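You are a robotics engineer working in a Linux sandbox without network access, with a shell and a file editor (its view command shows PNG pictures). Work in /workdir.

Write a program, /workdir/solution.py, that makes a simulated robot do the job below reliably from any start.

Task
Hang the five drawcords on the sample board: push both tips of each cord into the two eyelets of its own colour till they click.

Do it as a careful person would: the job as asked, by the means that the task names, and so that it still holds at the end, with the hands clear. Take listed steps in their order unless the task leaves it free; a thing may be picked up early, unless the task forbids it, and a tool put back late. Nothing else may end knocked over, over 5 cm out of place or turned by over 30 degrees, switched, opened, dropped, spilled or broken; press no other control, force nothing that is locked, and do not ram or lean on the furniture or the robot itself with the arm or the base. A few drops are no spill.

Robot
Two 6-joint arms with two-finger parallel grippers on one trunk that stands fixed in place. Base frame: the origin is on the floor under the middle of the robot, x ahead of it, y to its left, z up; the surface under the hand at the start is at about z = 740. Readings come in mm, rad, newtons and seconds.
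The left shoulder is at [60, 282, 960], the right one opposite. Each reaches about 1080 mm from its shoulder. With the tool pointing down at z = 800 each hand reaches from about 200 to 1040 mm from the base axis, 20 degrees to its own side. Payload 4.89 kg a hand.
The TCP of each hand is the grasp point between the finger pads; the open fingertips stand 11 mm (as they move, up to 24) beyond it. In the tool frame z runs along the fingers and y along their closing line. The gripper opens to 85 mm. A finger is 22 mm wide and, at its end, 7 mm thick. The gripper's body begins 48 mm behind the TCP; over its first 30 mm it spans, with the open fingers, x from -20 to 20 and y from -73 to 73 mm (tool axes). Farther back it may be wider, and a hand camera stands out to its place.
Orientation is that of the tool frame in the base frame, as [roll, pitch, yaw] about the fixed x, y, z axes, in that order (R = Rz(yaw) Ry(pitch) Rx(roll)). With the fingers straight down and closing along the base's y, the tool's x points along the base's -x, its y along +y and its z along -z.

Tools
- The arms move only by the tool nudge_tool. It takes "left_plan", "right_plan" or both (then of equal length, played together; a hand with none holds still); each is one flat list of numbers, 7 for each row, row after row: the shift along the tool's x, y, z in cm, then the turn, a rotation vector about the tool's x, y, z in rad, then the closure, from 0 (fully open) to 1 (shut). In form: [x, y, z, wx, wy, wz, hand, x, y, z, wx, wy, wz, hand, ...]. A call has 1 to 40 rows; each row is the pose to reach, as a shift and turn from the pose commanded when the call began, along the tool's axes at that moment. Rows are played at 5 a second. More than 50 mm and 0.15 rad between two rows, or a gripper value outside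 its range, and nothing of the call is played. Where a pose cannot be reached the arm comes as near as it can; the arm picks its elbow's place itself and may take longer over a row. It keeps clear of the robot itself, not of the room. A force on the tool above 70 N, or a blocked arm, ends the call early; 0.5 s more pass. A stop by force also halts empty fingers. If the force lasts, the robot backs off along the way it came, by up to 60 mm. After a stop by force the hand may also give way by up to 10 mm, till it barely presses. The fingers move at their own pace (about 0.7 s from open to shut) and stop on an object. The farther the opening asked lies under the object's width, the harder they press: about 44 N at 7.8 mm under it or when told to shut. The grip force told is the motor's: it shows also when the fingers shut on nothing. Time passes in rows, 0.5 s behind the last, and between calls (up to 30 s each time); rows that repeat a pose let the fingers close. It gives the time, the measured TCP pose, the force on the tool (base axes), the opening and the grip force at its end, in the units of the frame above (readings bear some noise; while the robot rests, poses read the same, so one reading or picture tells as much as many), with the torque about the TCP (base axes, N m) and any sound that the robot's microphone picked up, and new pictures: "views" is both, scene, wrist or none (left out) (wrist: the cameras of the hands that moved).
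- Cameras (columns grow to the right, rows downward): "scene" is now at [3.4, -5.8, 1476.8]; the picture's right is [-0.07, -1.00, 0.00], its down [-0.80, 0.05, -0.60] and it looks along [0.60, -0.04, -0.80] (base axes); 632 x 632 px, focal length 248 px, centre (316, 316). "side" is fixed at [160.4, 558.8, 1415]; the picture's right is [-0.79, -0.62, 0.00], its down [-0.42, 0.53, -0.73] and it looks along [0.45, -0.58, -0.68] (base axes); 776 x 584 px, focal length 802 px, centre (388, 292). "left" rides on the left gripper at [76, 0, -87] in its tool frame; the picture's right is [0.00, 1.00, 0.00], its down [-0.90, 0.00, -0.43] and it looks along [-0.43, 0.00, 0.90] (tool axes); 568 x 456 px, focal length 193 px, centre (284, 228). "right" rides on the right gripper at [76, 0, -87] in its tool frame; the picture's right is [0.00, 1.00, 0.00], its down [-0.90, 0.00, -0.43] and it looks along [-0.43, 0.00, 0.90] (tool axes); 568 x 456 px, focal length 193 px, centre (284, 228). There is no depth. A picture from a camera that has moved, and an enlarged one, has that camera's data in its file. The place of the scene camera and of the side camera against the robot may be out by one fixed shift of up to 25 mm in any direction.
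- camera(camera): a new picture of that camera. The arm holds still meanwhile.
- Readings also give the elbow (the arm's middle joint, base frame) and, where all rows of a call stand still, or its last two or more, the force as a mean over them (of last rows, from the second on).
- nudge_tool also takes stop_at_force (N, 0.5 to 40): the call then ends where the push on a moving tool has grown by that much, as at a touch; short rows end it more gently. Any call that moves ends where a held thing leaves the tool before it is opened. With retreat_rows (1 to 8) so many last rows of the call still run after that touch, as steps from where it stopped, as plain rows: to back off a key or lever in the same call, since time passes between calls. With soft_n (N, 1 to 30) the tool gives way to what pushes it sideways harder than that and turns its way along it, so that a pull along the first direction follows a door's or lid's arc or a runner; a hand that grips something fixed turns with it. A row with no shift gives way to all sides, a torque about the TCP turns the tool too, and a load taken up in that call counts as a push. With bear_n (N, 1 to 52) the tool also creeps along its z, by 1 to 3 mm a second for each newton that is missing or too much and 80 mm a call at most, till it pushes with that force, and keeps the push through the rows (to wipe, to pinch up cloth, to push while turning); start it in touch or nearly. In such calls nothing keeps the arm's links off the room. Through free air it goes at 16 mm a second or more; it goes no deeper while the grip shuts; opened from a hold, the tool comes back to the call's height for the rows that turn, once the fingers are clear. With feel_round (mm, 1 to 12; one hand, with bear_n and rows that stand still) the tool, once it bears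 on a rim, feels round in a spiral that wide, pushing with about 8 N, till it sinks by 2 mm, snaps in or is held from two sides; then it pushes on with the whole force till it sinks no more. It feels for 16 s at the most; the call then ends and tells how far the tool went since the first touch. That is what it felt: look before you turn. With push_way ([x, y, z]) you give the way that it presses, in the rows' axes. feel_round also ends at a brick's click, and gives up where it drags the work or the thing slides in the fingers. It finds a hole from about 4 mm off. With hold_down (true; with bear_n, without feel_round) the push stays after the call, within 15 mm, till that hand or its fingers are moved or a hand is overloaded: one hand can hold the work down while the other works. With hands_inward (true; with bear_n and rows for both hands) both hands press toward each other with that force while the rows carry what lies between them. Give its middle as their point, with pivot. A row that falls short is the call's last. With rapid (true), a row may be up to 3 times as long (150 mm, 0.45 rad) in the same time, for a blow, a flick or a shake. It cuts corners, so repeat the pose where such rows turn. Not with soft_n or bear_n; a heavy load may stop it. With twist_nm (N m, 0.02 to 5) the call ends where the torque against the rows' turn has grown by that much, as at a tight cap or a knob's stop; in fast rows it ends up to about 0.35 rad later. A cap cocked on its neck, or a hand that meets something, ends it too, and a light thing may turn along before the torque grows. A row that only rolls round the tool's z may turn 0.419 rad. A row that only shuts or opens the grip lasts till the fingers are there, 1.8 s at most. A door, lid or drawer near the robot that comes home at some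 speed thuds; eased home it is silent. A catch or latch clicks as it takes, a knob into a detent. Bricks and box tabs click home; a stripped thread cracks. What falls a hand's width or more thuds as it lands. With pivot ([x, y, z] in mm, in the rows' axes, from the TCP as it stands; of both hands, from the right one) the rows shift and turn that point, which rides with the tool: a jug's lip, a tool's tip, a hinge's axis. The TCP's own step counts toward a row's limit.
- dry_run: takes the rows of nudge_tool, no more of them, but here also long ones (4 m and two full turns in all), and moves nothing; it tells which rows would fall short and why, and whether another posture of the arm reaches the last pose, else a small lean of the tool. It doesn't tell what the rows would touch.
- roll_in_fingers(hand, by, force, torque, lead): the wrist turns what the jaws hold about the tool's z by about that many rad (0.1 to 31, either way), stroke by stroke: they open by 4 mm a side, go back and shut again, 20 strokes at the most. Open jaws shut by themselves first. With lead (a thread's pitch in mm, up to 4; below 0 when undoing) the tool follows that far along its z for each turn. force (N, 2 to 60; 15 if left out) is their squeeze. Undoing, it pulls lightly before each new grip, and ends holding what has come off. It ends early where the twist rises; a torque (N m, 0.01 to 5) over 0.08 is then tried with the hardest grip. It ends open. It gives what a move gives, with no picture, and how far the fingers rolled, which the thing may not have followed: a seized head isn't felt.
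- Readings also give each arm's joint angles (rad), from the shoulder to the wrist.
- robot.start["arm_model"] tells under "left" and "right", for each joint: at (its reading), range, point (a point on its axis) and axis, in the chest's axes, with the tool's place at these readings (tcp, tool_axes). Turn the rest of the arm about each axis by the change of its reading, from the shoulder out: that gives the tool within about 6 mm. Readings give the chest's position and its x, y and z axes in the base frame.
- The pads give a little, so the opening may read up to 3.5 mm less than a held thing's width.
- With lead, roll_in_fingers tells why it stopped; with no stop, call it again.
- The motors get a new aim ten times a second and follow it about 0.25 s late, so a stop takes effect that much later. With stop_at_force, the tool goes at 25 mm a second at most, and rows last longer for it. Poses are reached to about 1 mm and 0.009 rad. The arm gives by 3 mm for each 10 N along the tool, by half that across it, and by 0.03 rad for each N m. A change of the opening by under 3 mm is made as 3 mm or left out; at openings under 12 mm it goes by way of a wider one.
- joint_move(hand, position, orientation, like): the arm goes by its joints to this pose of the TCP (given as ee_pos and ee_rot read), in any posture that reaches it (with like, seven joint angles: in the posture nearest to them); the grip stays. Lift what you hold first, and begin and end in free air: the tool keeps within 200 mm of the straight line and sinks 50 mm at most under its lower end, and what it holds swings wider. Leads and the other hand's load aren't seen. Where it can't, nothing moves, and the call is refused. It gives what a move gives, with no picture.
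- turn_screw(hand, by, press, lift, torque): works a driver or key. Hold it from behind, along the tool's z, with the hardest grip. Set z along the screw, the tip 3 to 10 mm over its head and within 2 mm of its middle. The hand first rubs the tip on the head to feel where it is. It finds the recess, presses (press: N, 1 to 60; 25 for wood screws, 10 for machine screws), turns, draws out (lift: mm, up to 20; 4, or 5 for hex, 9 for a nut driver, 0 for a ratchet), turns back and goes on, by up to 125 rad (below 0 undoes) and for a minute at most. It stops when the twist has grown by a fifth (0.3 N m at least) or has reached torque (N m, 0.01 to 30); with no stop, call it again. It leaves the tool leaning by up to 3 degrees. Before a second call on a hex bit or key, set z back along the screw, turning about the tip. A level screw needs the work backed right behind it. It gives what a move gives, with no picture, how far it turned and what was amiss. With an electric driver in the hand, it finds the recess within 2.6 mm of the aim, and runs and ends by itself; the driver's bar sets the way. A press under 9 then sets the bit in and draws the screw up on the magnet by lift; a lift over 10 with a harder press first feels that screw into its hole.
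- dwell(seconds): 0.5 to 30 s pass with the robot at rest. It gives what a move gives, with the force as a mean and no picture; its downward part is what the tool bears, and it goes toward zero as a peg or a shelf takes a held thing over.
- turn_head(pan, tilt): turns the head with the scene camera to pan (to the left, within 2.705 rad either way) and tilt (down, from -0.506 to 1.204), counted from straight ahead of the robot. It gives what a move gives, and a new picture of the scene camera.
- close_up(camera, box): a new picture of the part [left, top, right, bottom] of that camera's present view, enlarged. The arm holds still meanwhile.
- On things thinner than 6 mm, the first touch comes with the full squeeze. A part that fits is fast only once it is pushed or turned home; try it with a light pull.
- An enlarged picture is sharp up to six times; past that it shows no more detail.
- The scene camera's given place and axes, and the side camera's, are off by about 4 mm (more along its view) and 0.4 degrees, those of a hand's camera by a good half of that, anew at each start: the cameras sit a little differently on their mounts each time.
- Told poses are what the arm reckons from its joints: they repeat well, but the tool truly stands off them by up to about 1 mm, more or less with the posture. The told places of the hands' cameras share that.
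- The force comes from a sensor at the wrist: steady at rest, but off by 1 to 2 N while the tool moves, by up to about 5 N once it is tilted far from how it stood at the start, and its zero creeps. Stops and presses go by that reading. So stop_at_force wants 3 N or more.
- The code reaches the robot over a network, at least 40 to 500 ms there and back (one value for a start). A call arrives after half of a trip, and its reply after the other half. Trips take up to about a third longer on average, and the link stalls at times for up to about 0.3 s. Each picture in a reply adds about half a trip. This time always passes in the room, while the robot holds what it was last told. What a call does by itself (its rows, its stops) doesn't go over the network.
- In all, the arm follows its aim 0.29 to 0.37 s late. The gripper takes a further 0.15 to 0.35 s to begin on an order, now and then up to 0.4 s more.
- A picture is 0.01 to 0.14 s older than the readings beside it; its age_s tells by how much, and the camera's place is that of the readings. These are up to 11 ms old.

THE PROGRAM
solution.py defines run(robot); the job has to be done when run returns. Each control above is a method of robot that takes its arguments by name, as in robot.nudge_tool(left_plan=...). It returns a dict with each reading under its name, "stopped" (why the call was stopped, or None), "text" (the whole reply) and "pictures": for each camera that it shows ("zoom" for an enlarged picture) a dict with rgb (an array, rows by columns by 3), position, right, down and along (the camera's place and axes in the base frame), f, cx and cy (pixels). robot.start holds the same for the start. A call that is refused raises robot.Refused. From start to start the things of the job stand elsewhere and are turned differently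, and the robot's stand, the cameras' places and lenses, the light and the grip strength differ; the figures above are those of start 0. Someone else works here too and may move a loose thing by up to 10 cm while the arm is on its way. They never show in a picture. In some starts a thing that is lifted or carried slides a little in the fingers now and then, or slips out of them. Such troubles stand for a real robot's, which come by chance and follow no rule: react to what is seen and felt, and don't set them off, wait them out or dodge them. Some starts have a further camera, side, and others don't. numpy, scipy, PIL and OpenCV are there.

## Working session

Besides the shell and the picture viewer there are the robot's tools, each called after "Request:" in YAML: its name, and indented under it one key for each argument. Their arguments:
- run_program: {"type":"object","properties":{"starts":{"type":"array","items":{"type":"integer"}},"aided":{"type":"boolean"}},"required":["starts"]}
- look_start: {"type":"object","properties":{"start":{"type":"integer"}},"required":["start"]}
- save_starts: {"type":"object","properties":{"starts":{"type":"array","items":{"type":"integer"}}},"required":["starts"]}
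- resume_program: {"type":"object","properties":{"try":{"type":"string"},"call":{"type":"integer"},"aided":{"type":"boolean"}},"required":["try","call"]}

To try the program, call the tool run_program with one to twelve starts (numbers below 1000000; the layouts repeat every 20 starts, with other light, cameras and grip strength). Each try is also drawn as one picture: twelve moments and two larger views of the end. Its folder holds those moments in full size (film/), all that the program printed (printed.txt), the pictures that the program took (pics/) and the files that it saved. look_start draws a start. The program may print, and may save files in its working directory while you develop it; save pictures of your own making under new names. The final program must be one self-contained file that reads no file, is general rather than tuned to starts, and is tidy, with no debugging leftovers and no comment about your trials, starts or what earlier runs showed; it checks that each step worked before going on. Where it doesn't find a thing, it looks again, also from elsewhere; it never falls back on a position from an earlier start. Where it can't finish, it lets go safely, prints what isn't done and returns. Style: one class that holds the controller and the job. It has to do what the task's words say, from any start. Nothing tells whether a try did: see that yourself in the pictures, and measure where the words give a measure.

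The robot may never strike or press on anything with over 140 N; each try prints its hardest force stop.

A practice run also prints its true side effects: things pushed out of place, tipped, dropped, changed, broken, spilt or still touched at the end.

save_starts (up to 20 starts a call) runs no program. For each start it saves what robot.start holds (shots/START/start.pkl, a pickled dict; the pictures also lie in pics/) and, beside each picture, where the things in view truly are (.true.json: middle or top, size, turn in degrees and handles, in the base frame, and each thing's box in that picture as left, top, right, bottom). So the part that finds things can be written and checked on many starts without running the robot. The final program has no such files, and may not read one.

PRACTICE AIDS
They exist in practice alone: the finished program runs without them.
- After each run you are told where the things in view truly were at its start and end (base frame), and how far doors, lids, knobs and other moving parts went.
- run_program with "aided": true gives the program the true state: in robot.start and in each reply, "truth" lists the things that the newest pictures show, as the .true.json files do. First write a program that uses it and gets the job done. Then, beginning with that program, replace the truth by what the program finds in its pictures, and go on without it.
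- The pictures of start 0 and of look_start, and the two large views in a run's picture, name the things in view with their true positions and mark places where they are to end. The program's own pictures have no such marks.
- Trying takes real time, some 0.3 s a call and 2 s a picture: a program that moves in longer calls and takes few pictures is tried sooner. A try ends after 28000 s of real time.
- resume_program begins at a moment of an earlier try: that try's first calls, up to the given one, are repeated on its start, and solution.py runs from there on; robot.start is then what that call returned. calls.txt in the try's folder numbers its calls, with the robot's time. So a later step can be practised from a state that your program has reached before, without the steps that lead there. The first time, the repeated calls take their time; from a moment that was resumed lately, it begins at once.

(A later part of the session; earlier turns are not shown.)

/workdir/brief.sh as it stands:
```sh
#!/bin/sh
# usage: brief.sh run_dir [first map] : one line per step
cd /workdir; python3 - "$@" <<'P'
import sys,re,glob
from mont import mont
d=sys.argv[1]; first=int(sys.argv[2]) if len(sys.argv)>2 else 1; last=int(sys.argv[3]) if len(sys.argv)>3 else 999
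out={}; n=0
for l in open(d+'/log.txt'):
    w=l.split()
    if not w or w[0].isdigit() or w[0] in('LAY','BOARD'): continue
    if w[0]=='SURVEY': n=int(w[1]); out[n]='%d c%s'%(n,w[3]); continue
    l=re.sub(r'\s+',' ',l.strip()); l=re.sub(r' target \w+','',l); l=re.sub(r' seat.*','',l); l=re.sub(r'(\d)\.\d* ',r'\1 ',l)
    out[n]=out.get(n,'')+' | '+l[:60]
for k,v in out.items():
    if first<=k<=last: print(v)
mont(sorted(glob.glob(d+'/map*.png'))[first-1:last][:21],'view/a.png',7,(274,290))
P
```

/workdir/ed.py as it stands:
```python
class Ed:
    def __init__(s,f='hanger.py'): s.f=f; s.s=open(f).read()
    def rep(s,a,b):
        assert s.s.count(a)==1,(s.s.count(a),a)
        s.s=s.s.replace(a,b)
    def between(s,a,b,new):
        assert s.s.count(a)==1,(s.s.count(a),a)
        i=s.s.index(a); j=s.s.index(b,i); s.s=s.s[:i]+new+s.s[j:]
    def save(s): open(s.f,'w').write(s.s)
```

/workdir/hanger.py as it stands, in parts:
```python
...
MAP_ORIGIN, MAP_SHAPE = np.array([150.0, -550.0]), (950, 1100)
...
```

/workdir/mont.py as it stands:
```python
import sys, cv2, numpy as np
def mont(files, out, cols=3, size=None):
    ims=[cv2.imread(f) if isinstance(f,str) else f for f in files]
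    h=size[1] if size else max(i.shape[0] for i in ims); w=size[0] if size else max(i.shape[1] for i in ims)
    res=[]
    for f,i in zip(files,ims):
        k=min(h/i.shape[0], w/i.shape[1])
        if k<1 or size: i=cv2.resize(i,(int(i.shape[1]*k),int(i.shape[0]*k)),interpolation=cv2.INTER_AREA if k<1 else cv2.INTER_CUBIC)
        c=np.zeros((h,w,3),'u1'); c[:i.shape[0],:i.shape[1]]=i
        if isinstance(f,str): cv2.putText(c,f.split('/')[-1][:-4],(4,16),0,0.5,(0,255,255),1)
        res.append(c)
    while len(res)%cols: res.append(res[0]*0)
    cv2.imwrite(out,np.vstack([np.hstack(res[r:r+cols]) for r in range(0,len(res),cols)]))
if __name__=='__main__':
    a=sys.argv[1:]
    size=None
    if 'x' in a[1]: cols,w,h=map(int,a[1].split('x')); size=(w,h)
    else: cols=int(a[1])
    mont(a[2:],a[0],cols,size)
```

Request:
run_program:
  starts: [380,381,382,383,384,385,386,387,388,389,391,395]
  aided: true

```text
start 380: the program ran to its end; ended at 471 s after 259 calls; force stops 0; side effects: none; picture: runs/072_start380/film.png
truly, at the start (base frame, mm): red drawcord middle [566.0, 104.0, 743.0]; red cord tip middle [655.0, 109.0, 746.0], turned -101.0 degrees; red cord tip middle [647.0, 68.0, 746.0], turned -101.0 degrees; yellow drawcord middle [564.0, 246.0, 743.0]; yellow cord tip middle [654.0, 247.0, 746.0], turned -106.0 degrees; yellow cord tip middle [643.0, 207.0, 746.0], turned -106.0 degrees; blue drawcord middle [496.0, -127.0, 743.0]; blue cord tip middle [574.0, -85.0, 746.0], turned -75.0 degrees; blue cord tip middle [585.0, -125.0, 746.0], turned -75.0 degrees; white drawcord middle [560.0, -23.0, 743.0]; white cord tip middle [640.0, 15.0, 746.0], turned -78.0 degrees; white cord tip middle [649.0, -26.0, 746.0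], turned -78.0 degrees; black drawcord middle [573.0, -237.0, 743.0]; black cord tip middle [656.0, -204.0, 746.0], turned -82.0 degrees; black cord tip middle [662.0, -245.0, 746.0], turned -82.0 degrees; large lock spring middle [500.0, 290.0, 763.0], turned -90.0 degrees
truly, at the end (base frame, mm): red drawcord middle [599.0, 153.0, 780.0]; red cord tip middle [684.0, 172.0, 792.0], turned -90.0 degrees; red cord tip middle [684.0, 132.0, 792.0], turned -90.0 degrees; yellow drawcord middle [599.0, 68.0, 781.0]; yellow cord tip middle [684.0, 92.0, 792.0], turned -90.0 degrees; yellow cord tip middle [684.0, 52.0, 792.0], turned -90.0 degrees; blue drawcord middle [598.0, -7.0, 781.0]; blue cord tip middle [684.0, 12.0, 792.0], turned -90.0 degrees; blue cord tip middle [684.0, -28.0, 792.0], turned -90.0 degrees; white drawcord middle [599.0, -87.0, 780.0]; white cord tip middle [684.0, -68.0, 792.0], turned -90.0 degrees; white cord tip middle [684.0, -108.0, 792.0], turned -90.0 degrees; black drawcord middle [599.0, -167.0, 780.0]; black cord tip middle [684.0, -148.0, 792.0], turned -90.0 degrees; black cord tip middle [684.0, -188.0, 792.0], turned -90.0 degrees; large lock spring middle [500.0, 290.0, 763.0], turned -90.0 degrees
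All five cords are hung.
surveys 13 clock 469.6

start 381: the program ran to its end; ended at 543 s after 299 calls; force stops 0; side effects: none; picture: runs/072_start381/film.png
truly, at the start (base frame, mm): red drawcord middle [509.0, 51.0, 743.0]; red cord tip middle [583.0, 101.0, 746.0], turned -70.0 degrees; red cord tip middle [597.0, 62.0, 746.0], turned -70.0 degrees; yellow drawcord middle [569.0, 149.0, 743.0]; yellow cord tip middle [658.0, 154.0, 746.0], turned -100.0 degrees; yellow cord tip middle [650.0, 113.0, 746.0], turned -100.0 degrees; blue drawcord middle [487.0, -63.0, 743.0]; blue cord tip middle [576.0, -63.0, 746.0], turned -104.0 degrees; blue cord tip middle [566.0, -104.0, 746.0], turned -104.0 degrees; white drawcord middle [577.0, -87.0, 746.0]; white cord tip middle [663.0, -85.0, 746.0], turned -99.0 degrees; white cord tip middle [656.0, -126.0, 746.0], turned -99.0 degrees; black drawcord middle [634.0, -270.0, 743.0]; black cord tip middle [718.0, -241.0, 746.0], turned -84.0 degrees; black cord tip middle [722.0, -283.0, 746.0], turned -84.0 degrees; large lock housing middle [685.0, 374.0, 766.0], turned -90.0 degrees
truly, at the end (base frame, mm): red drawcord middle [599.0, 153.0, 781.0]; red cord tip middle [684.0, 172.0, 792.0], turned -90.0 degrees; red cord tip middle [684.0, 132.0, 792.0], turned -90.0 degrees; yellow drawcord middle [599.0, 73.0, 780.0]; yellow cord tip middle [684.0, 92.0, 792.0], turned -90.0 degrees; yellow cord tip middle [684.0, 52.0, 792.0], turned -90.0 degrees; blue drawcord middle [599.0, -7.0, 780.0]; blue cord tip middle [684.0, 12.0, 792.0], turned -90.0 degrees; blue cord tip middle [684.0, -28.0, 792.0], turned -90.0 degrees; white drawcord middle [599.0, -82.0, 785.0];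 white cord tip middle [684.0, -68.0, 792.0], turned -90.0 degrees; white cord tip middle [684.0, -108.0, 792.0], turned -90.0 degrees; black drawcord middle [599.0, -166.0, 780.0]; black cord tip middle [684.0, -148.0, 792.0], turned -90.0 degrees; black cord tip middle [684.0, -188.0, 792.0], turned -90.0 degrees; spring rack middle [500.0, 347.0, 750.0], turned -90.0 degrees
All five cords are hung.
surveys 15 clock 541.9

start 382: the program ran to its end; ended at 537 s after 299 calls; force stops 0; side effects: none; picture: runs/072_start382/film.png
truly, at the start (base frame, mm): red drawcord middle [550.0, 111.0, 743.0]; red cord tip middle [639.0, 100.0, 746.0], turned -111.0 degrees; red cord tip middle [624.0, 61.0, 746.0], turned -111.0 degrees; yellow drawcord middle [511.0, 201.0, 743.0]; yellow cord tip middle [594.0, 233.0, 746.0], turned -83.0 degrees; yellow cord tip middle [599.0, 191.0, 746.0], turned -83.0 degrees; blue drawcord middle [537.0, -86.0, 743.0]; blue cord tip middle [626.0, -83.0, 746.0], turned -102.0 degrees; blue cord tip middle [617.0, -124.0, 746.0], turned -102.0 degrees; white drawcord middle [568.0, -9.0, 743.0]; white cord tip middle [653.0, 17.0, 746.0], turned -87.0 degrees; white cord tip middle [655.0, -25.0, 746.0], turned -87.0 degrees; black drawcord middle [653.0, -286.0, 743.0]; black cord tip middle [721.0, -229.0, 746.0], turned -63.0 degrees; black cord tip middle [740.0, -266.0, 746.0], turned -63.0 degrees; large lock spring middle [500.0, 290.0, 763.0], turned -90.0 degrees
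truly, at the end (base frame, mm): red drawcord middle [599.0, 153.0, 780.0]; red cord tip middle [684.0, 172.0, 792.0], turned -90.0 degrees; red cord tip middle [684.0, 132.0, 792.0], turned -89.0 degrees; yellow drawcord middle [599.0, 73.0, 780.0]; yellow cord tip middle [684.0, 92.0, 792.0], turned -90.0 degrees; yellow cord tip middle [684.0, 52.0, 792.0], turned -90.0 degrees; blue drawcord middle [599.0, -6.0, 781.0]; blue cord tip middle [684.0, 12.0, 792.0], turned -90.0 degrees; blue cord tip middle [684.0, -28.0, 792.0], turned -90.0 degrees; white drawcord middle [599.0, -86.0, 781.0]; white cord tip middle [684.0, -68.0, 792.0], turned -90.0 degrees; white cord tip middle [684.0, -108.0, 792.0], turned -90.0 degrees; black drawcord middle [599.0, -167.0, 780.0]; black cord tip middle [684.0, -148.0, 792.0], turned -90.0 degrees; black cord tip middle [684.0, -188.0, 792.0], turned -90.0 degrees; large lock spring middle [500.0, 290.0, 763.0], turned -90.0 degrees
All five cords are hung.
surveys 15 clock 536.1

start 383: the program ran to its end; ended at 528 s after 282 calls; force stops 0; side effects: none; picture: runs/072_start383/film.png
truly, at the start (base frame, mm): red drawcord middle [558.0, 44.0, 743.0]; red cord tip middle [621.0, 106.0, 746.0], turned -59.0 degrees; red cord tip middle [642.0, 70.0, 746.0], turned -59.0 degrees; yellow drawcord middle [555.0, 236.0, 743.0]; yellow cord tip middle [644.0, 222.0, 746.0], turned -117.0 degrees; yellow cord tip middle [626.0, 185.0, 746.0], turned -116.0 degrees; blue drawcord middle [580.0, -129.0, 743.0]; blue cord tip middle [644.0, -67.0, 746.0], turned -60.0 degrees; blue cord tip middle [665.0, -103.0, 746.0], turned -60.0 degrees; white drawcord middle [496.0, -31.0, 743.0]; white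 cord tip middle [580.0, -2.0, 746.0], turned -84.0 degrees; white cord tip middle [584.0, -44.0, 746.0], turned -84.0 degrees; black drawcord middle [560.0, -204.0, 743.0]; black cord tip middle [636.0, -157.0, 746.0], turned -72.0 degrees; black cord tip middle [649.0, -197.0, 746.0], turned -72.0 degrees; large lock spring middle [500.0, 290.0, 763.0], turned -90.0 degrees
truly, at the end (base frame, mm): red drawcord middle [599.0, 153.0, 781.0]; red cord tip middle [684.0, 172.0, 792.0], turned -90.0 degrees; red cord tip middle [684.0, 132.0, 792.0], turned -90.0 degrees; yellow drawcord middle [599.0, 68.0, 780.0]; yellow cord tip middle [684.0, 92.0, 792.0], turned -90.0 degrees; yellow cord tip middle [684.0, 52.0, 792.0], turned -90.0 degrees; blue drawcord middle [599.0, -7.0, 778.0]; blue cord tip middle [684.0, 12.0, 792.0], turned -90.0 degrees; blue cord tip middle [684.0, -28.0, 792.0], turned -90.0 degrees; white drawcord middle [599.0, -86.0, 781.0]; white cord tip middle [684.0, -68.0, 792.0], turned -90.0 degrees; white cord tip middle [684.0, -108.0, 792.0], turned -90.0 degrees; black drawcord middle [599.0, -167.0, 780.0]; black cord tip middle [684.0, -148.0, 792.0], turned -90.0 degrees; black cord tip middle [684.0, -188.0, 792.0], turned -89.0 degrees; large lock spring middle [498.0, 292.0, 763.0], turned -91.0 degrees
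All five cords are hung.
surveys 14 clock 526.7

start 384: the program ran to its end; ended at 479 s after 297 calls; force stops 0; side effects: none; picture: runs/072_start384/film.png
truly, at the start (base frame, mm): red drawcord middle [514.0, 31.0, 743.0]; red cord tip middle [579.0, 90.0, 746.0], turned -64.0 degrees; red cord tip middle [602.0, 52.0, 746.0], turned -63.0 degrees; yellow drawcord middle [635.0, 208.0, 743.0]; yellow cord tip middle [704.0, 264.0, 746.0], turned -65.0 degrees; yellow cord tip middle [722.0, 225.0, 746.0], turned -65.0 degrees; blue drawcord middle [575.0, -93.0, 743.0]; blue cord tip middle [663.0, -75.0, 746.0], turned -93.0 degrees; blue cord tip middle [661.0, -117.0, 746.0], turned -93.0 degrees; white drawcord middle [494.0, 12.0, 745.0]; white cord tip middle [586.0, 11.0, 746.0], turned -104.0 degrees; white cord tip middle [569.0, -34.0, 746.0], turned -105.0 degrees; black drawcord middle [458.0, -212.0, 743.0]; black cord tip middle [525.0, -153.0, 746.0], turned -62.0 degrees; black cord tip middle [545.0, -190.0, 746.0], turned -62.0 degrees; large lock spring middle [500.0, 290.0, 763.0], turned -90.0 degrees
truly, at the end (base frame, mm): red drawcord middle [599.0, 152.0, 780.0]; red cord tip middle [684.0, 172.0, 792.0], turned -90.0 degrees; red cord tip middle [684.0, 132.0, 792.0], turned -90.0 degrees; yellow drawcord middle [599.0, 73.0, 781.0]; yellow cord tip middle [684.0, 92.0, 792.0], turned -90.0 degrees; yellow cord tip middle [684.0, 52.0, 792.0], turned -90.0 degrees; blue drawcord middle [599.0, -7.0, 781.0]; blue cord tip middle [684.0, 12.0, 792.0], turned -90.0 degrees; blue cord tip middle [684.0, -28.0, 792.0], turned -90.0 degrees; white drawcord middle [599.0, -86.0, 781.0]; white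 cord tip middle [684.0, -68.0, 792.0], turned -90.0 degrees; white cord tip middle [684.0, -108.0, 792.0], turned -89.0 degrees; black drawcord middle [599.0, -166.0, 780.0]; black cord tip middle [684.0, -148.0, 792.0], turned -90.0 degrees; black cord tip middle [684.0, -188.0, 792.0], turned -89.0 degrees; large lock spring middle [500.0, 290.0, 763.0], turned -90.0 degrees
All five cords are hung.
surveys 15 clock 478.3

start 385: the program ran to its end; ended at 779 s after 445 calls; force stops 0; side effects: none; picture: runs/072_start385/film.png
truly, at the start (base frame, mm): red drawcord middle [503.0, 46.0, 747.0]; red cord tip middle [588.0, 34.0, 746.0], turned 91.0 degrees; red cord tip middle [579.0, 16.0, 747.0], turned 59.0 degrees; yellow drawcord middle [563.0, 165.0, 744.0]; yellow cord tip middle [647.0, 181.0, 746.0], turned -93.0 degrees; yellow cord tip middle [649.0, 162.0, 746.0], turned -78.0 degrees; blue drawcord middle [521.0, -106.0, 743.0]; blue cord tip middle [600.0, -65.0, 746.0], turned -76.0 degrees; blue cord tip middle [610.0, -105.0, 746.0], turned -76.0 degrees; white drawcord middle [567.0, 116.0, 745.0]; white cord tip middle [644.0, 79.0, 746.0], turned -130.0 degrees; white cord tip middle [631.0, 58.0, 746.0], turned -119.0 degrees; black drawcord middle [545.0, -241.0, 743.0]; black cord tip middle [629.0, -214.0, 746.0], turned -85.0 degrees; black cord tip middle [632.0, -256.0, 746.0], turned -85.0 degrees; large lock spring middle [500.0, 290.0, 763.0], turned -90.0 degrees
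truly, at the end (base frame, mm): red drawcord middle [598.0, 153.0, 795.0]; red cord tip middle [684.0, 132.0, 792.0], turned 90.0 degrees; red cord tip middle [684.0, 172.0, 792.0], turned 90.0 degrees; yellow drawcord middle [599.0, 73.0, 781.0]; yellow cord tip middle [684.0, 92.0, 792.0], turned -90.0 degrees; yellow cord tip middle [684.0, 52.0, 792.0], turned -90.0 degrees; blue drawcord middle [598.0, -7.0, 780.0]; blue cord tip middle [684.0, 12.0, 792.0], turned -90.0 degrees; blue cord tip middle [684.0, -28.0, 792.0], turned -90.0 degrees; white drawcord middle [599.0, -86.0, 780.0]; white cord tip middle [684.0, -68.0, 792.0], turned -90.0 degrees; white cord tip middle [684.0, -108.0, 792.0], turned -90.0 degrees; black drawcord middle [599.0, -167.0, 780.0]; black cord tip middle [684.0, -148.0, 792.0], turned -90.0 degrees; black cord tip middle [684.0, -188.0, 792.0], turned -90.0 degrees; spring rack middle [500.0, 347.0, 750.0], turned -90.0 degrees
Setback: the fingers missed the yellow cord
Setback: the tip did not click into its eyelet
Setback: the red cord's tip can't be taken as it lies
Setback: the red cord's tip can't be taken as it lies
Setback: the red cord's tip can't be taken as it lies
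Setback: the tip did not click into its eyelet
All five cords are hung.
surveys 22 clock 778.7

start 386: the program ran to its end; ended at 545 s after 318 calls; force stops 0; side effects: none; picture: runs/072_start386/film.png
truly, at the start (base frame, mm): red drawcord middle [491.0, 39.0, 743.0]; red cord tip middle [562.0, 92.0, 746.0], turned -67.0 degrees; red cord tip middle [579.0, 53.0, 746.0], turned -67.0 degrees; yellow drawcord middle [549.0, 212.0, 743.0]; yellow cord tip middle [635.0, 233.0, 746.0], turned -90.0 degrees; yellow cord tip middle [635.0, 191.0, 746.0], turned -90.0 degrees; blue drawcord middle [584.0, -92.0, 743.0]; blue cord tip middle [669.0, -85.0, 746.0], turned -101.0 degrees; blue cord tip middle [669.0, -126.0, 746.0], turned -100.0 degrees; white drawcord middle [513.0, -23.0, 743.0]; white cord tip middle [599.0, -3.0, 746.0], turned -88.0 degrees; white cord tip middle [596.0, -24.0, 746.0], turned -75.0 degrees; black drawcord middle [550.0, -217.0, 743.0]; black cord tip middle [639.0, -213.0, 746.0], turned -101.0 degrees; black cord tip middle [631.0, -254.0, 746.0], turned -101.0 degrees; large lock spring middle [500.0, 290.0, 763.0], turned -90.0 degrees
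truly, at the end (base frame, mm): red drawcord middle [599.0, 153.0, 781.0]; red cord tip middle [684.0, 172.0, 792.0], turned -90.0 degrees; red cord tip middle [684.0, 132.0, 792.0], turned -90.0 degrees; yellow drawcord middle [599.0, 71.0, 780.0]; yellow cord tip middle [684.0, 92.0, 792.0], turned -90.0 degrees; yellow cord tip middle [684.0, 52.0, 792.0], turned -90.0 degrees; blue drawcord middle [599.0, -6.0, 781.0]; blue cord tip middle [684.0, 12.0, 792.0], turned -90.0 degrees; blue cord tip middle [684.0, -28.0, 792.0], turned -90.0 degrees; white drawcord middle [599.0, -86.0, 781.0]; white cord tip middle [684.0, -68.0, 792.0], turned -90.0 degrees; white cord tip middle [684.0, -108.0, 792.0], turned -90.0 degrees; black drawcord middle [599.0, -166.0, 781.0]; black cord tip middle [684.0, -148.0, 792.0], turned -90.0 degrees; black cord tip middle [684.0, -188.0, 792.0], turned -90.0 degrees; large lock spring middle [500.0, 290.0, 763.0], turned -90.0 degrees
All five cords are hung.
surveys 16 clock 544.4

start 387: the program ran to its end; ended at 723 s after 399 calls; force stops 0; side effects: none; picture: runs/072_start387/film.png
truly, at the start (base frame, mm): red drawcord middle [482.0, 103.0, 745.0]; red cord tip middle [568.0, 105.0, 746.0], turned -105.0 degrees; red cord tip middle [564.0, 64.0, 746.0], turned -102.0 degrees; yellow drawcord middle [481.0, 161.0, 745.0]; yellow cord tip middle [566.0, 182.0, 746.0], turned -90.0 degrees; yellow cord tip middle [567.0, 151.0, 746.0], turned -83.0 degrees; blue drawcord middle [511.0, -57.0, 743.0]; blue cord tip middle [598.0, -74.0, 746.0], turned -115.0 degrees; blue cord tip middle [580.0, -112.0, 746.0], turned -115.0 degrees; white drawcord middle [550.0, 77.0, 744.0];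 white cord tip middle [641.0, 74.0, 746.0], turned -112.0 degrees; white cord tip middle [625.0, 35.0, 746.0], turned -112.0 degrees; black drawcord middle [531.0, -226.0, 743.0]; black cord tip middle [617.0, -204.0, 746.0], turned -89.0 degrees; black cord tip middle [617.0, -246.0, 746.0], turned -89.0 degrees; large lock spring middle [500.0, 290.0, 763.0], turned -90.0 degrees
truly, at the end (base frame, mm): red drawcord middle [601.0, 147.0, 775.0]; red cord tip middle [684.0, 172.0, 792.0], turned -90.0 degrees; red cord tip middle [684.0, 132.0, 792.0], turned -90.0 degrees; yellow drawcord middle [599.0, 72.0, 781.0]; yellow cord tip middle [684.0, 92.0, 792.0], turned -90.0 degrees; yellow cord tip middle [684.0, 52.0, 792.0], turned -90.0 degrees; blue drawcord middle [599.0, -7.0, 781.0]; blue cord tip middle [684.0, 12.0, 792.0], turned -90.0 degrees; blue cord tip middle [684.0, -28.0, 792.0], turned -90.0 degrees; white drawcord middle [600.0, -97.0, 780.0]; white cord tip middle [684.0, -68.0, 792.0], turned -90.0 degrees; white cord tip middle [684.0, -108.0, 792.0], turned -90.0 degrees; black drawcord middle [599.0, -166.0, 781.0]; black cord tip middle [684.0, -148.0, 792.0], turned -90.0 degrees; black cord tip middle [684.0, -188.0, 792.0], turned -90.0 degrees; large lock spring middle [500.0, 290.0, 763.0], turned -90.0 degrees
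All five cords are hung.
surveys 19 clock 722.0

start 388: the program ran to its end; ended at 580 s after 301 calls; force stops 0; side effects: none; picture: runs/072_start388/film.png
truly, at the start (base frame, mm): red drawcord middle [535.0, 103.0, 743.0]; red cord tip middle [624.0, 106.0, 746.0], turned -102.0 degrees; red cord tip middle [615.0, 65.0, 746.0], turned -102.0 degrees; yellow drawcord middle [633.0, 278.0, 743.0]; yellow cord tip middle [723.0, 261.0, 746.0], turned -113.0 degrees; yellow cord tip middle [702.0, 226.0, 746.0], turned -112.0 degrees; blue drawcord middle [472.0, -82.0, 743.0]; blue cord tip middle [559.0, -65.0, 746.0], turned -93.0 degrees; blue cord tip middle [557.0, -107.0, 746.0], turned -93.0 degrees; white drawcord middle [543.0, 10.0, 743.0]; white cord tip middle [631.0, 14.0, 746.0], turned -101.0 degrees; white cord tip middle [623.0, -27.0, 746.0], turned -101.0 degrees; black drawcord middle [447.0, -171.0, 743.0]; black cord tip middle [533.0, -146.0, 746.0], turned -87.0 degrees; black cord tip middle [535.0, -188.0, 746.0], turned -87.0 degrees; large lock spring middle [500.0, 290.0, 763.0], turned -90.0 degrees
truly, at the end (base frame, mm): red drawcord middle [599.0, 153.0, 780.0]; red cord tip middle [684.0, 172.0, 792.0], turned -90.0 degrees; red cord tip middle [684.0, 132.0, 792.0], turned -90.0 degrees; yellow drawcord middle [599.0, 73.0, 780.0]; yellow cord tip middle [684.0, 92.0, 792.0], turned -90.0 degrees; yellow cord tip middle [684.0, 52.0, 792.0], turned -89.0 degrees; blue drawcord middle [599.0, -7.0, 780.0]; blue cord tip middle [684.0, 12.0, 792.0], turned -90.0 degrees; blue cord tip middle [684.0, -28.0, 792.0], turned -90.0 degrees; white drawcord middle [599.0, -86.0, 781.0];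 white cord tip middle [684.0, -68.0, 792.0], turned -90.0 degrees; white cord tip middle [684.0, -108.0, 792.0], turned -90.0 degrees; black drawcord middle [599.0, -166.0, 780.0]; black cord tip middle [684.0, -148.0, 792.0], turned -90.0 degrees; black cord tip middle [684.0, -188.0, 792.0], turned -90.0 degrees; large lock spring middle [500.0, 290.0, 763.0], turned -90.0 degrees
All five cords are hung.
surveys 15 clock 579.1

start 389: the program ran to its end; ended at 750 s after 381 calls; force stops 0; side effects: none; picture: runs/072_start389/film.png
truly, at the start (base frame, mm): red drawcord middle [523.0, 102.0, 743.0]; red cord tip middle [612.0, 103.0, 746.0], turned -103.0 degrees; red cord tip middle [603.0, 62.0, 746.0], turned -103.0 degrees; yellow drawcord middle [501.0, 194.0, 743.0]; yellow cord tip middle [590.0, 186.0, 746.0], turned -109.0 degrees; yellow cord tip middle [576.0, 147.0, 746.0], turned -109.0 degrees; blue drawcord middle [469.0, -50.0, 744.0]; blue cord tip middle [558.0, -59.0, 746.0], turned -109.0 degrees; blue cord tip middle [547.0, -88.0, 747.0], turned -102.0 degrees; white drawcord middle [556.0, -21.0, 743.0]; white cord tip middle [645.0, -17.0, 746.0], turned -101.0 degrees; white cord tip middle [637.0, -58.0, 746.0], turned -101.0 degrees; black drawcord middle [533.0, -103.0, 743.0]; black cord tip middle [625.0, -122.0, 746.0], turned -114.0 degrees; black cord tip middle [593.0, -168.0, 746.0], turned -121.0 degrees; large lock spring middle [500.0, 290.0, 763.0], turned -90.0 degrees
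truly, at the end (base frame, mm): red drawcord middle [599.0, 153.0, 781.0]; red cord tip middle [684.0, 172.0, 792.0], turned -90.0 degrees; red cord tip middle [684.0, 132.0, 792.0], turned -90.0 degrees; yellow drawcord middle [599.0, 74.0, 781.0]; yellow cord tip middle [684.0, 92.0, 792.0], turned -90.0 degrees; yellow cord tip middle [684.0, 52.0, 792.0], turned -90.0 degrees; blue drawcord middle [599.0, -5.0, 780.0]; blue cord tip middle [684.0, 12.0, 792.0], turned -90.0 degrees; blue cord tip middle [684.0, -27.0, 792.0], turned -91.0 degrees; white drawcord middle [602.0, -84.0, 774.0]; white cord tip middle [684.0, -68.0, 792.0], turned -90.0 degrees; white cord tip middle [684.0, -108.0, 792.0], turned -90.0 degrees; black drawcord middle [599.0, -165.0, 781.0]; black cord tip middle [684.0, -148.0, 792.0], turned -90.0 degrees; black cord tip middle [684.0, -188.0, 792.0], turned -90.0 degrees; large lock spring middle [500.0, 290.0, 763.0], turned -90.0 degrees
All five cords are hung.
surveys 18 clock 748.7

start 391: the program ran to its end; ended at 907 s after 512 calls; force stops 0; side effects: none; picture: runs/072_start391/film.png
truly, at the start (base frame, mm): red drawcord middle [622.0, 106.0, 743.0]; red cord tip middle [712.0, 94.0, 746.0], turned -121.0 degrees; red cord tip middle [691.0, 58.0, 746.0], turned -121.0 degrees; yellow drawcord middle [563.0, 161.0, 743.0]; yellow cord tip middle [650.0, 180.0, 746.0], turned -91.0 degrees; yellow cord tip middle [649.0, 138.0, 746.0], turned -91.0 degrees; blue drawcord middle [884.0, -64.0, 755.0]; blue cord tip middle [838.0, -25.0, 746.0], turned -42.0 degrees; blue cord tip middle [854.0, -70.0, 752.0], turned -69.0 degrees; white drawcord middle [630.0, -37.0, 743.0]; white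 cord tip middle [713.0, -69.0, 746.0], turned -125.0 degrees; white cord tip middle [689.0, -104.0, 746.0], turned -125.0 degrees; black drawcord middle [510.0, -155.0, 743.0]; black cord tip middle [599.0, -148.0, 746.0], turned -98.0 degrees; black cord tip middle [593.0, -189.0, 746.0], turned -98.0 degrees; large lock housing middle [735.0, 374.0, 766.0], turned -90.0 degrees
truly, at the end (base frame, mm): red drawcord middle [651.0, 139.0, 779.0]; red cord tip middle [734.0, 172.0, 792.0], turned -90.0 degrees; red cord tip middle [734.0, 132.0, 792.0], turned -90.0 degrees; yellow drawcord middle [649.0, 74.0, 780.0]; yellow cord tip middle [734.0, 92.0, 792.0], turned -90.0 degrees; yellow cord tip middle [734.0, 53.0, 792.0], turned -91.0 degrees; blue drawcord middle [671.0, -21.0, 771.0]; blue cord tip middle [734.0, 12.0, 792.0], turned -90.0 degrees; blue cord tip middle [734.0, -28.0, 792.0], turned 90.0 degrees; white drawcord middle [649.0, -85.0, 781.0]; white cord tip middle [734.0, -68.0, 792.0], turned -90.0 degrees; white cord tip middle [734.0, -108.0, 792.0], turned -90.0 degrees; black drawcord middle [649.0, -166.0, 781.0]; black cord tip middle [734.0, -148.0, 792.0], turned -90.0 degrees; black cord tip middle [734.0, -188.0, 792.0], turned -90.0 degrees; large lock spring middle [550.0, 290.0, 763.0], turned -90.0 degrees
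Setback: the fingers missed the blue cord
Setback: the fingers did not come down on the table
All five cords are hung.
surveys 22 clock 906.1

start 395: the program ran to its end; ended at 730 s after 407 calls; force stops 0; side effects: none; picture: runs/072_start395/film.png
truly, at the start (base frame, mm): red drawcord middle [489.0, 52.0, 743.0]; red cord tip middle [571.0, 87.0, 746.0], turned -81.0 degrees; red cord tip middle [577.0, 45.0, 746.0], turned -81.0 degrees; yellow drawcord middle [497.0, 161.0, 743.0]; yellow cord tip middle [568.0, 214.0, 746.0], turned -67.0 degrees; yellow cord tip middle [585.0, 176.0, 746.0], turned -67.0 degrees; blue drawcord middle [501.0, -94.0, 743.0]; blue cord tip middle [588.0, -73.0, 746.0], turned -90.0 degrees; blue cord tip middle [588.0, -115.0, 746.0], turned -90.0 degrees; white drawcord middle [929.0, -96.0, 761.0]; white cord tip middle [962.0, -68.0, 746.0], turned 34.0 degrees; white cord tip middle [969.0, -43.0, 747.0], turned 33.0 degrees; black drawcord middle [540.0, -207.0, 743.0]; black cord tip middle [628.0, -218.0, 746.0], turned -111.0 degrees; black cord tip middle [613.0, -257.0, 746.0], turned -111.0 degrees; large lock spring middle [500.0, 290.0, 763.0], turned -90.0 degrees
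truly, at the end (base frame, mm): red drawcord middle [599.0, 153.0, 780.0]; red cord tip middle [684.0, 173.0, 792.0], turned -90.0 degrees; red cord tip middle [684.0, 132.0, 792.0], turned -90.0 degrees; yellow drawcord middle [599.0, 73.0, 781.0]; yellow cord tip middle [684.0, 93.0, 792.0], turned -90.0 degrees; yellow cord tip middle [684.0, 52.0, 792.0], turned -90.0 degrees; blue drawcord middle [599.0, -6.0, 780.0]; blue cord tip middle [684.0, 13.0, 792.0], turned -90.0 degrees; blue cord tip middle [684.0, -27.0, 792.0], turned -90.0 degrees; white drawcord middle [609.0, -70.0, 774.0]; white cord tip middle [684.0, -67.0, 792.0], turned -126.0 degrees; white cord tip middle [684.0, -107.0, 792.0], turned -91.0 degrees; black drawcord middle [599.0, -166.0, 781.0]; black cord tip middle [684.0, -147.0, 792.0], turned -90.0 degrees; black cord tip middle [684.0, -187.0, 792.0], turned -90.0 degrees; large lock spring middle [500.0, 290.0, 763.0], turned -90.0 degrees
Setback: the white cord's tip can't be taken as it lies
All five cords are hung.
surveys 18 clock 729.5
```

```bash
cd /workdir && grep -h BOARD runs/072*/log.txt | cut -c1-40; ./brief.sh runs/072_start385 1 14 | cut -c1-260 | head -24
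```

```text
BOARD [690.77  -8.1    0.01] [0, 1, 2, 3
BOARD [690.8   -7.9   -0.01] [0, 1, 2, 3
BOARD [690.18  -8.51   0.  ] [0, 1, 2, 3
BOARD [689.6   -7.38   0.  ] [0, 1, 2, 3
BOARD [691.69  -8.86   0.01] [0, 1, 2, 3
BOARD [690.87  -6.59  -0.  ] [0, 1, 2, 3
BOARD [690.3   -7.07  -0.  ] [0, 1, 2, 3
BOARD [691.16  -6.78   0.01] [0, 1, 2, 3
BOARD [689.97  -8.11   0.  ] [0, 1, 2, 3
BOARD [689.84  -6.85  -0.01] [0, 1, 2, 3
BOARD [739.61  -7.86  -0.  ] [0, 1, 2, 3
BOARD [689.87  -6.85   0.  ] [0, 1, 2, 3
1 c26 | PICK left yellow [509 159 1.92] pinch | SETBACK the fingers missed the yellow cord
2 c42 | PICK left yellow [501 155 1.92] pinch
3 c62 | PICK left white [529 166 0.7] pinch
4 c81 | PICK left red [450 56 1.57] pinch
5 c100 | PICK left red [530 95 0.98] tip | PLUG left 1 False t 23.9 | SETBACK the tip did not click into its eyelet
6 c133 | PICK left red [496 166 1.57] tip | SETBACK the red cord's tip can't be taken as it lies
7 c147 | PICK left red [476 162 2 ] tip | SETBACK the red cord's tip can't be taken as it lies
8 c161 | PICK left red [476 162 2 ] tip | SETBACK the red cord's tip can't be taken as it lies
9 c175 | PICK left red [610 151 1.22] pinch
10 c194 | PICK left red [524 84 0.09] tip | PLUG left 0 False t 25.1 | SETBACK the tip did not click into its eyelet
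11 c226 | PICK left red [506 175 0.18] tip | SIGHT yaw 8 h 6 tilt 14 | PLUG left 0 True t 5.0
12 c252 | FREE red 0 [ -84 -133.] -59 | PICK left red [599 54 -1.03] tip | PLUG left 1 True t 5.3
13 c270 | PICK left yellow [288 -5 1.83] tip | PLUG left 2 True t 5.2
14 c291 | FREE yellow 2 [-202 -110.] -110 | PICK left yellow [494 -1 -1.92] tip | PLUG left 3 True t 5.1
```

View /workdir/view/a.png

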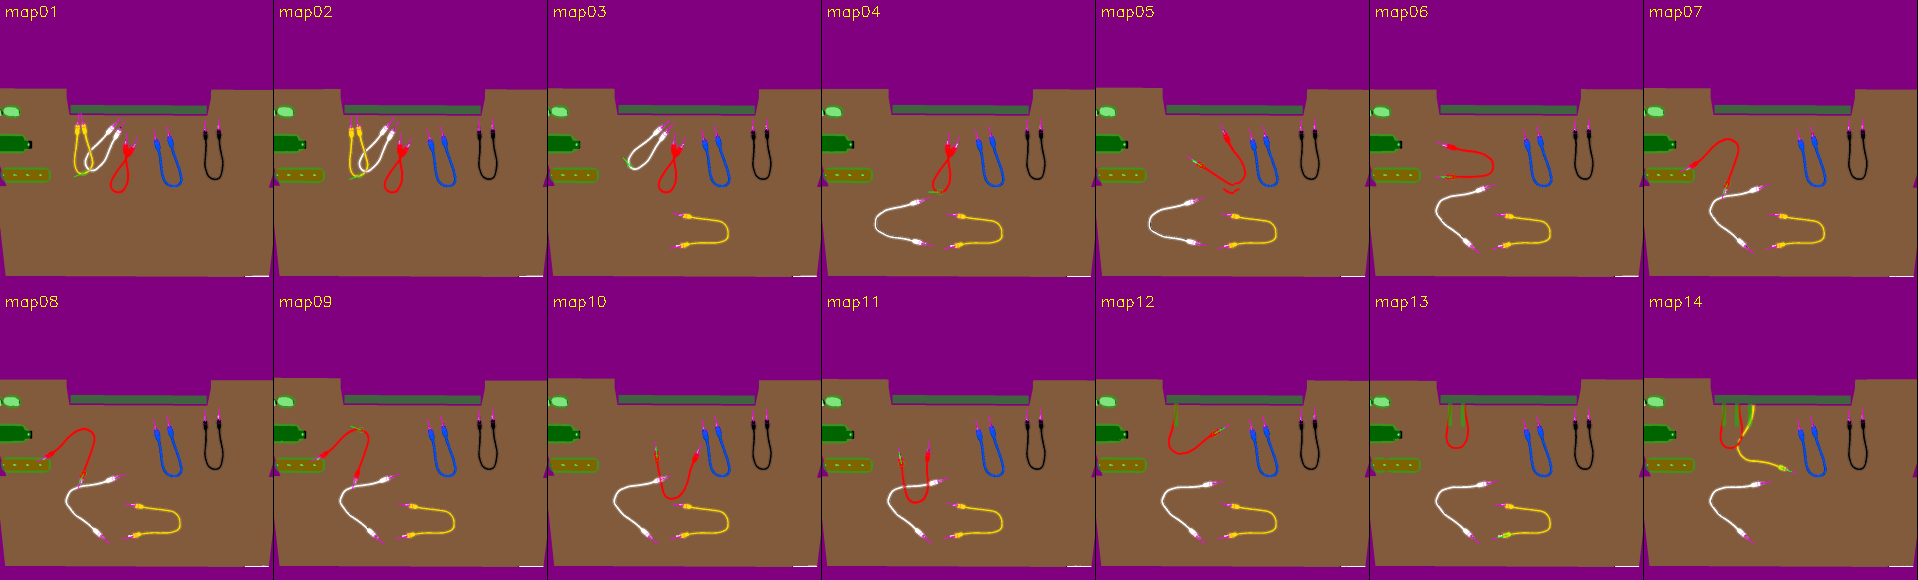

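```bash
cd /workdir && python3 - <<'E'
from ed import Ed
e=Ed()
e.rep('''        cord = self.cords[colour]
        _, pieces = cv2.connectedComponents(cord.astype(np.uint8))
''','''        cord = self.cords.get(colour, np.zeros(MAP_SHAPE, bool))
        _, pieces = cv2.connectedComponents(cord.astype(np.uint8))
''')
e.rep('''            except (RuntimeError, self.robot.Refused) as trouble:
                print(f"Setback: {trouble}")
''','''            except Exception as trouble:  # whatever went wrong, the hands are freed and the table is seen anew
                print(f"Setback: {trouble}")
''')
e.save()
E
cp hanger.py solution.py; python3 -m py_compile solution.py; python3 -m pyflakes solution.py 2>&1 | head; awk 'length>120' solution.py | wc -l; diff hanger_v7.py solution.py; python3 - <<'E'
import re
s=open('/workdir/solution.py').read()
names=set(re.findall(r'def (\w+)',s))|set(re.findall(r'\b([A-Z][A-Z_]{2,})\b',s))
print([n for n in names if len(re.findall(r'\b'+n+r'\b',s))<2])
print(re.findall(r'open\(|pickle|truth|imwrite',s))
import numpy as np
print(np.bincount(np.zeros((3,3),int)[np.zeros((3,3),bool)]))
E
```

```text
python3.13: No module named pyflakes
0
43a44,45
> SEATING = 14.0  # newtons: a last push on a tip, which the hand's recoil from a stop may have drawn back
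> BERTH = 90.0  # how far a lifted cord is kept from things that stand on the table
154a157
>     slope = np.nan_to_num(slope)
172,173c175
<         rim, side, link = (np.nan_to_num(brightness(sign * (across + shift), middle).mean(axis=1))
<                            for shift in (0.0, 2.5, 6.5))
---
>         rim, side, link = (brightness(sign * (across + shift), middle).mean(axis=1) for shift in (0.0, 2.5, 6.5))
511a514,518
>     def bear(self, hand, force, **options):
>         """Push the held tip squarely toward the board with a steady force."""
>         way = turn(self.board[2])[:, 0] @ self.axes(hand)
>         self.play({hand: [self.pose(hand)] * 3}, bear_n=force, push_way=way.tolist(), **options)
> 
549,558c556,566
<     def calibrate(self, hand):
<         """Find where the hand's camera truly sits, from the open fingers."""
<         for _ in range(4):
<             tcp, axes = self.pose(hand)[:3], self.axes(hand)
<             view = self.look(hand, tcp + lattice([FINGER_SIDE], [-56, 56], [-18, 22]) @ axes.T, with_fingers=True)
<             error = mount_error(view, tcp, axes, self.opening(hand))
<             if error is not None:
<                 self.mount[hand] = error
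<                 return
<             self.move({hand: [self.pose(hand) - (30.0, 0, 0, 0, 0, 0)]})
---
>     def calibrate(self):
>         """Find where the hands' cameras truly sit, from the open fingers seen against several backgrounds."""
>         errors = {hand: [] for hand in SIDES}
>         for pitch in (0.0, 0.1, 0.2, 0.3, 0.4):
>             self.move({hand: [pose + (0, 0, 0, 0, pitch, 0) for pose in self.rest(hand)] for hand in SIDES})
>             for hand in SIDES:
>                 tcp, axes = self.pose(hand)[:3], self.axes(hand)
>                 view = self.look(hand, tcp + lattice([FINGER_SIDE], [-62, 62], [-18, 22]) @ axes.T, with_fingers=True)
>                 error = mount_error(view, tcp, axes, self.opening(hand))
>                 errors[hand] += [] if error is None else [error]
>         self.mount.update({hand: np.median(found, axis=0) for hand, found in errors.items() if found})
708c716
<         cord = self.cords[colour]
---
>         cord = self.cords.get(colour, np.zeros(MAP_SHAPE, bool))
840a849,856
>     def lift_away(self, hand):
>         """Begin a lift by drawing away from whatever stands near, so that the dragging tips don't knock it."""
>         pose = self.pose(hand)
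>         places = pose[:2] + patch((-BERTH, BERTH), (-BERTH, BERTH), 5.0)
>         clearance = sample(ndimage.distance_transform_edt(self.heights <= LOW), places).clip(0.0, BERTH)
>         place = places[np.argmax(clearance - 0.3 * np.linalg.norm(places - pose[:2], axis=1))]
>         self.move({hand: [upright(hand, place, HOVER_Z, pose[3])]}, step=30.0)
> 
842a859
>         self.lift_away(hand)
909a927
>                 self.bear(hand, SEATING)
917c935
<                 self.play({hand: [self.pose(hand)] * 3}, bear_n=8.0, feel_round=spreads.pop(0), push_way=[-1, 0, 0])
---
>                 self.bear(hand, 8.0, feel_round=spreads.pop(0))
929c947
<                    hand: [self.at_eyelet(hand, eyelet, 1.0, above) for above in (150.0, 35.0)]})
---
>                    hand: [self.at_eyelet(hand, eyelet, 1.0, above) for above in (150.0, 48.0)]})
1023a1042
>         self.bear(hand, SEATING)
1142c1161
<             except (RuntimeError, self.robot.Refused) as trouble:
---
>             except Exception as trouble:  # whatever went wrong, the hands are freed and the table is seen anew
1148,1150c1167
<             self.move({hand: self.rest(hand) for hand in SIDES})
<             for hand in SIDES:
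<                 self.calibrate(hand)
---
>             self.calibrate()
['INTER_NEAREST', '__init__', 'MORPH_OPEN', 'MORPH_ELLIPSE', 'CC_STAT_AREA', 'INTER_LINEAR']
[]
[]
```

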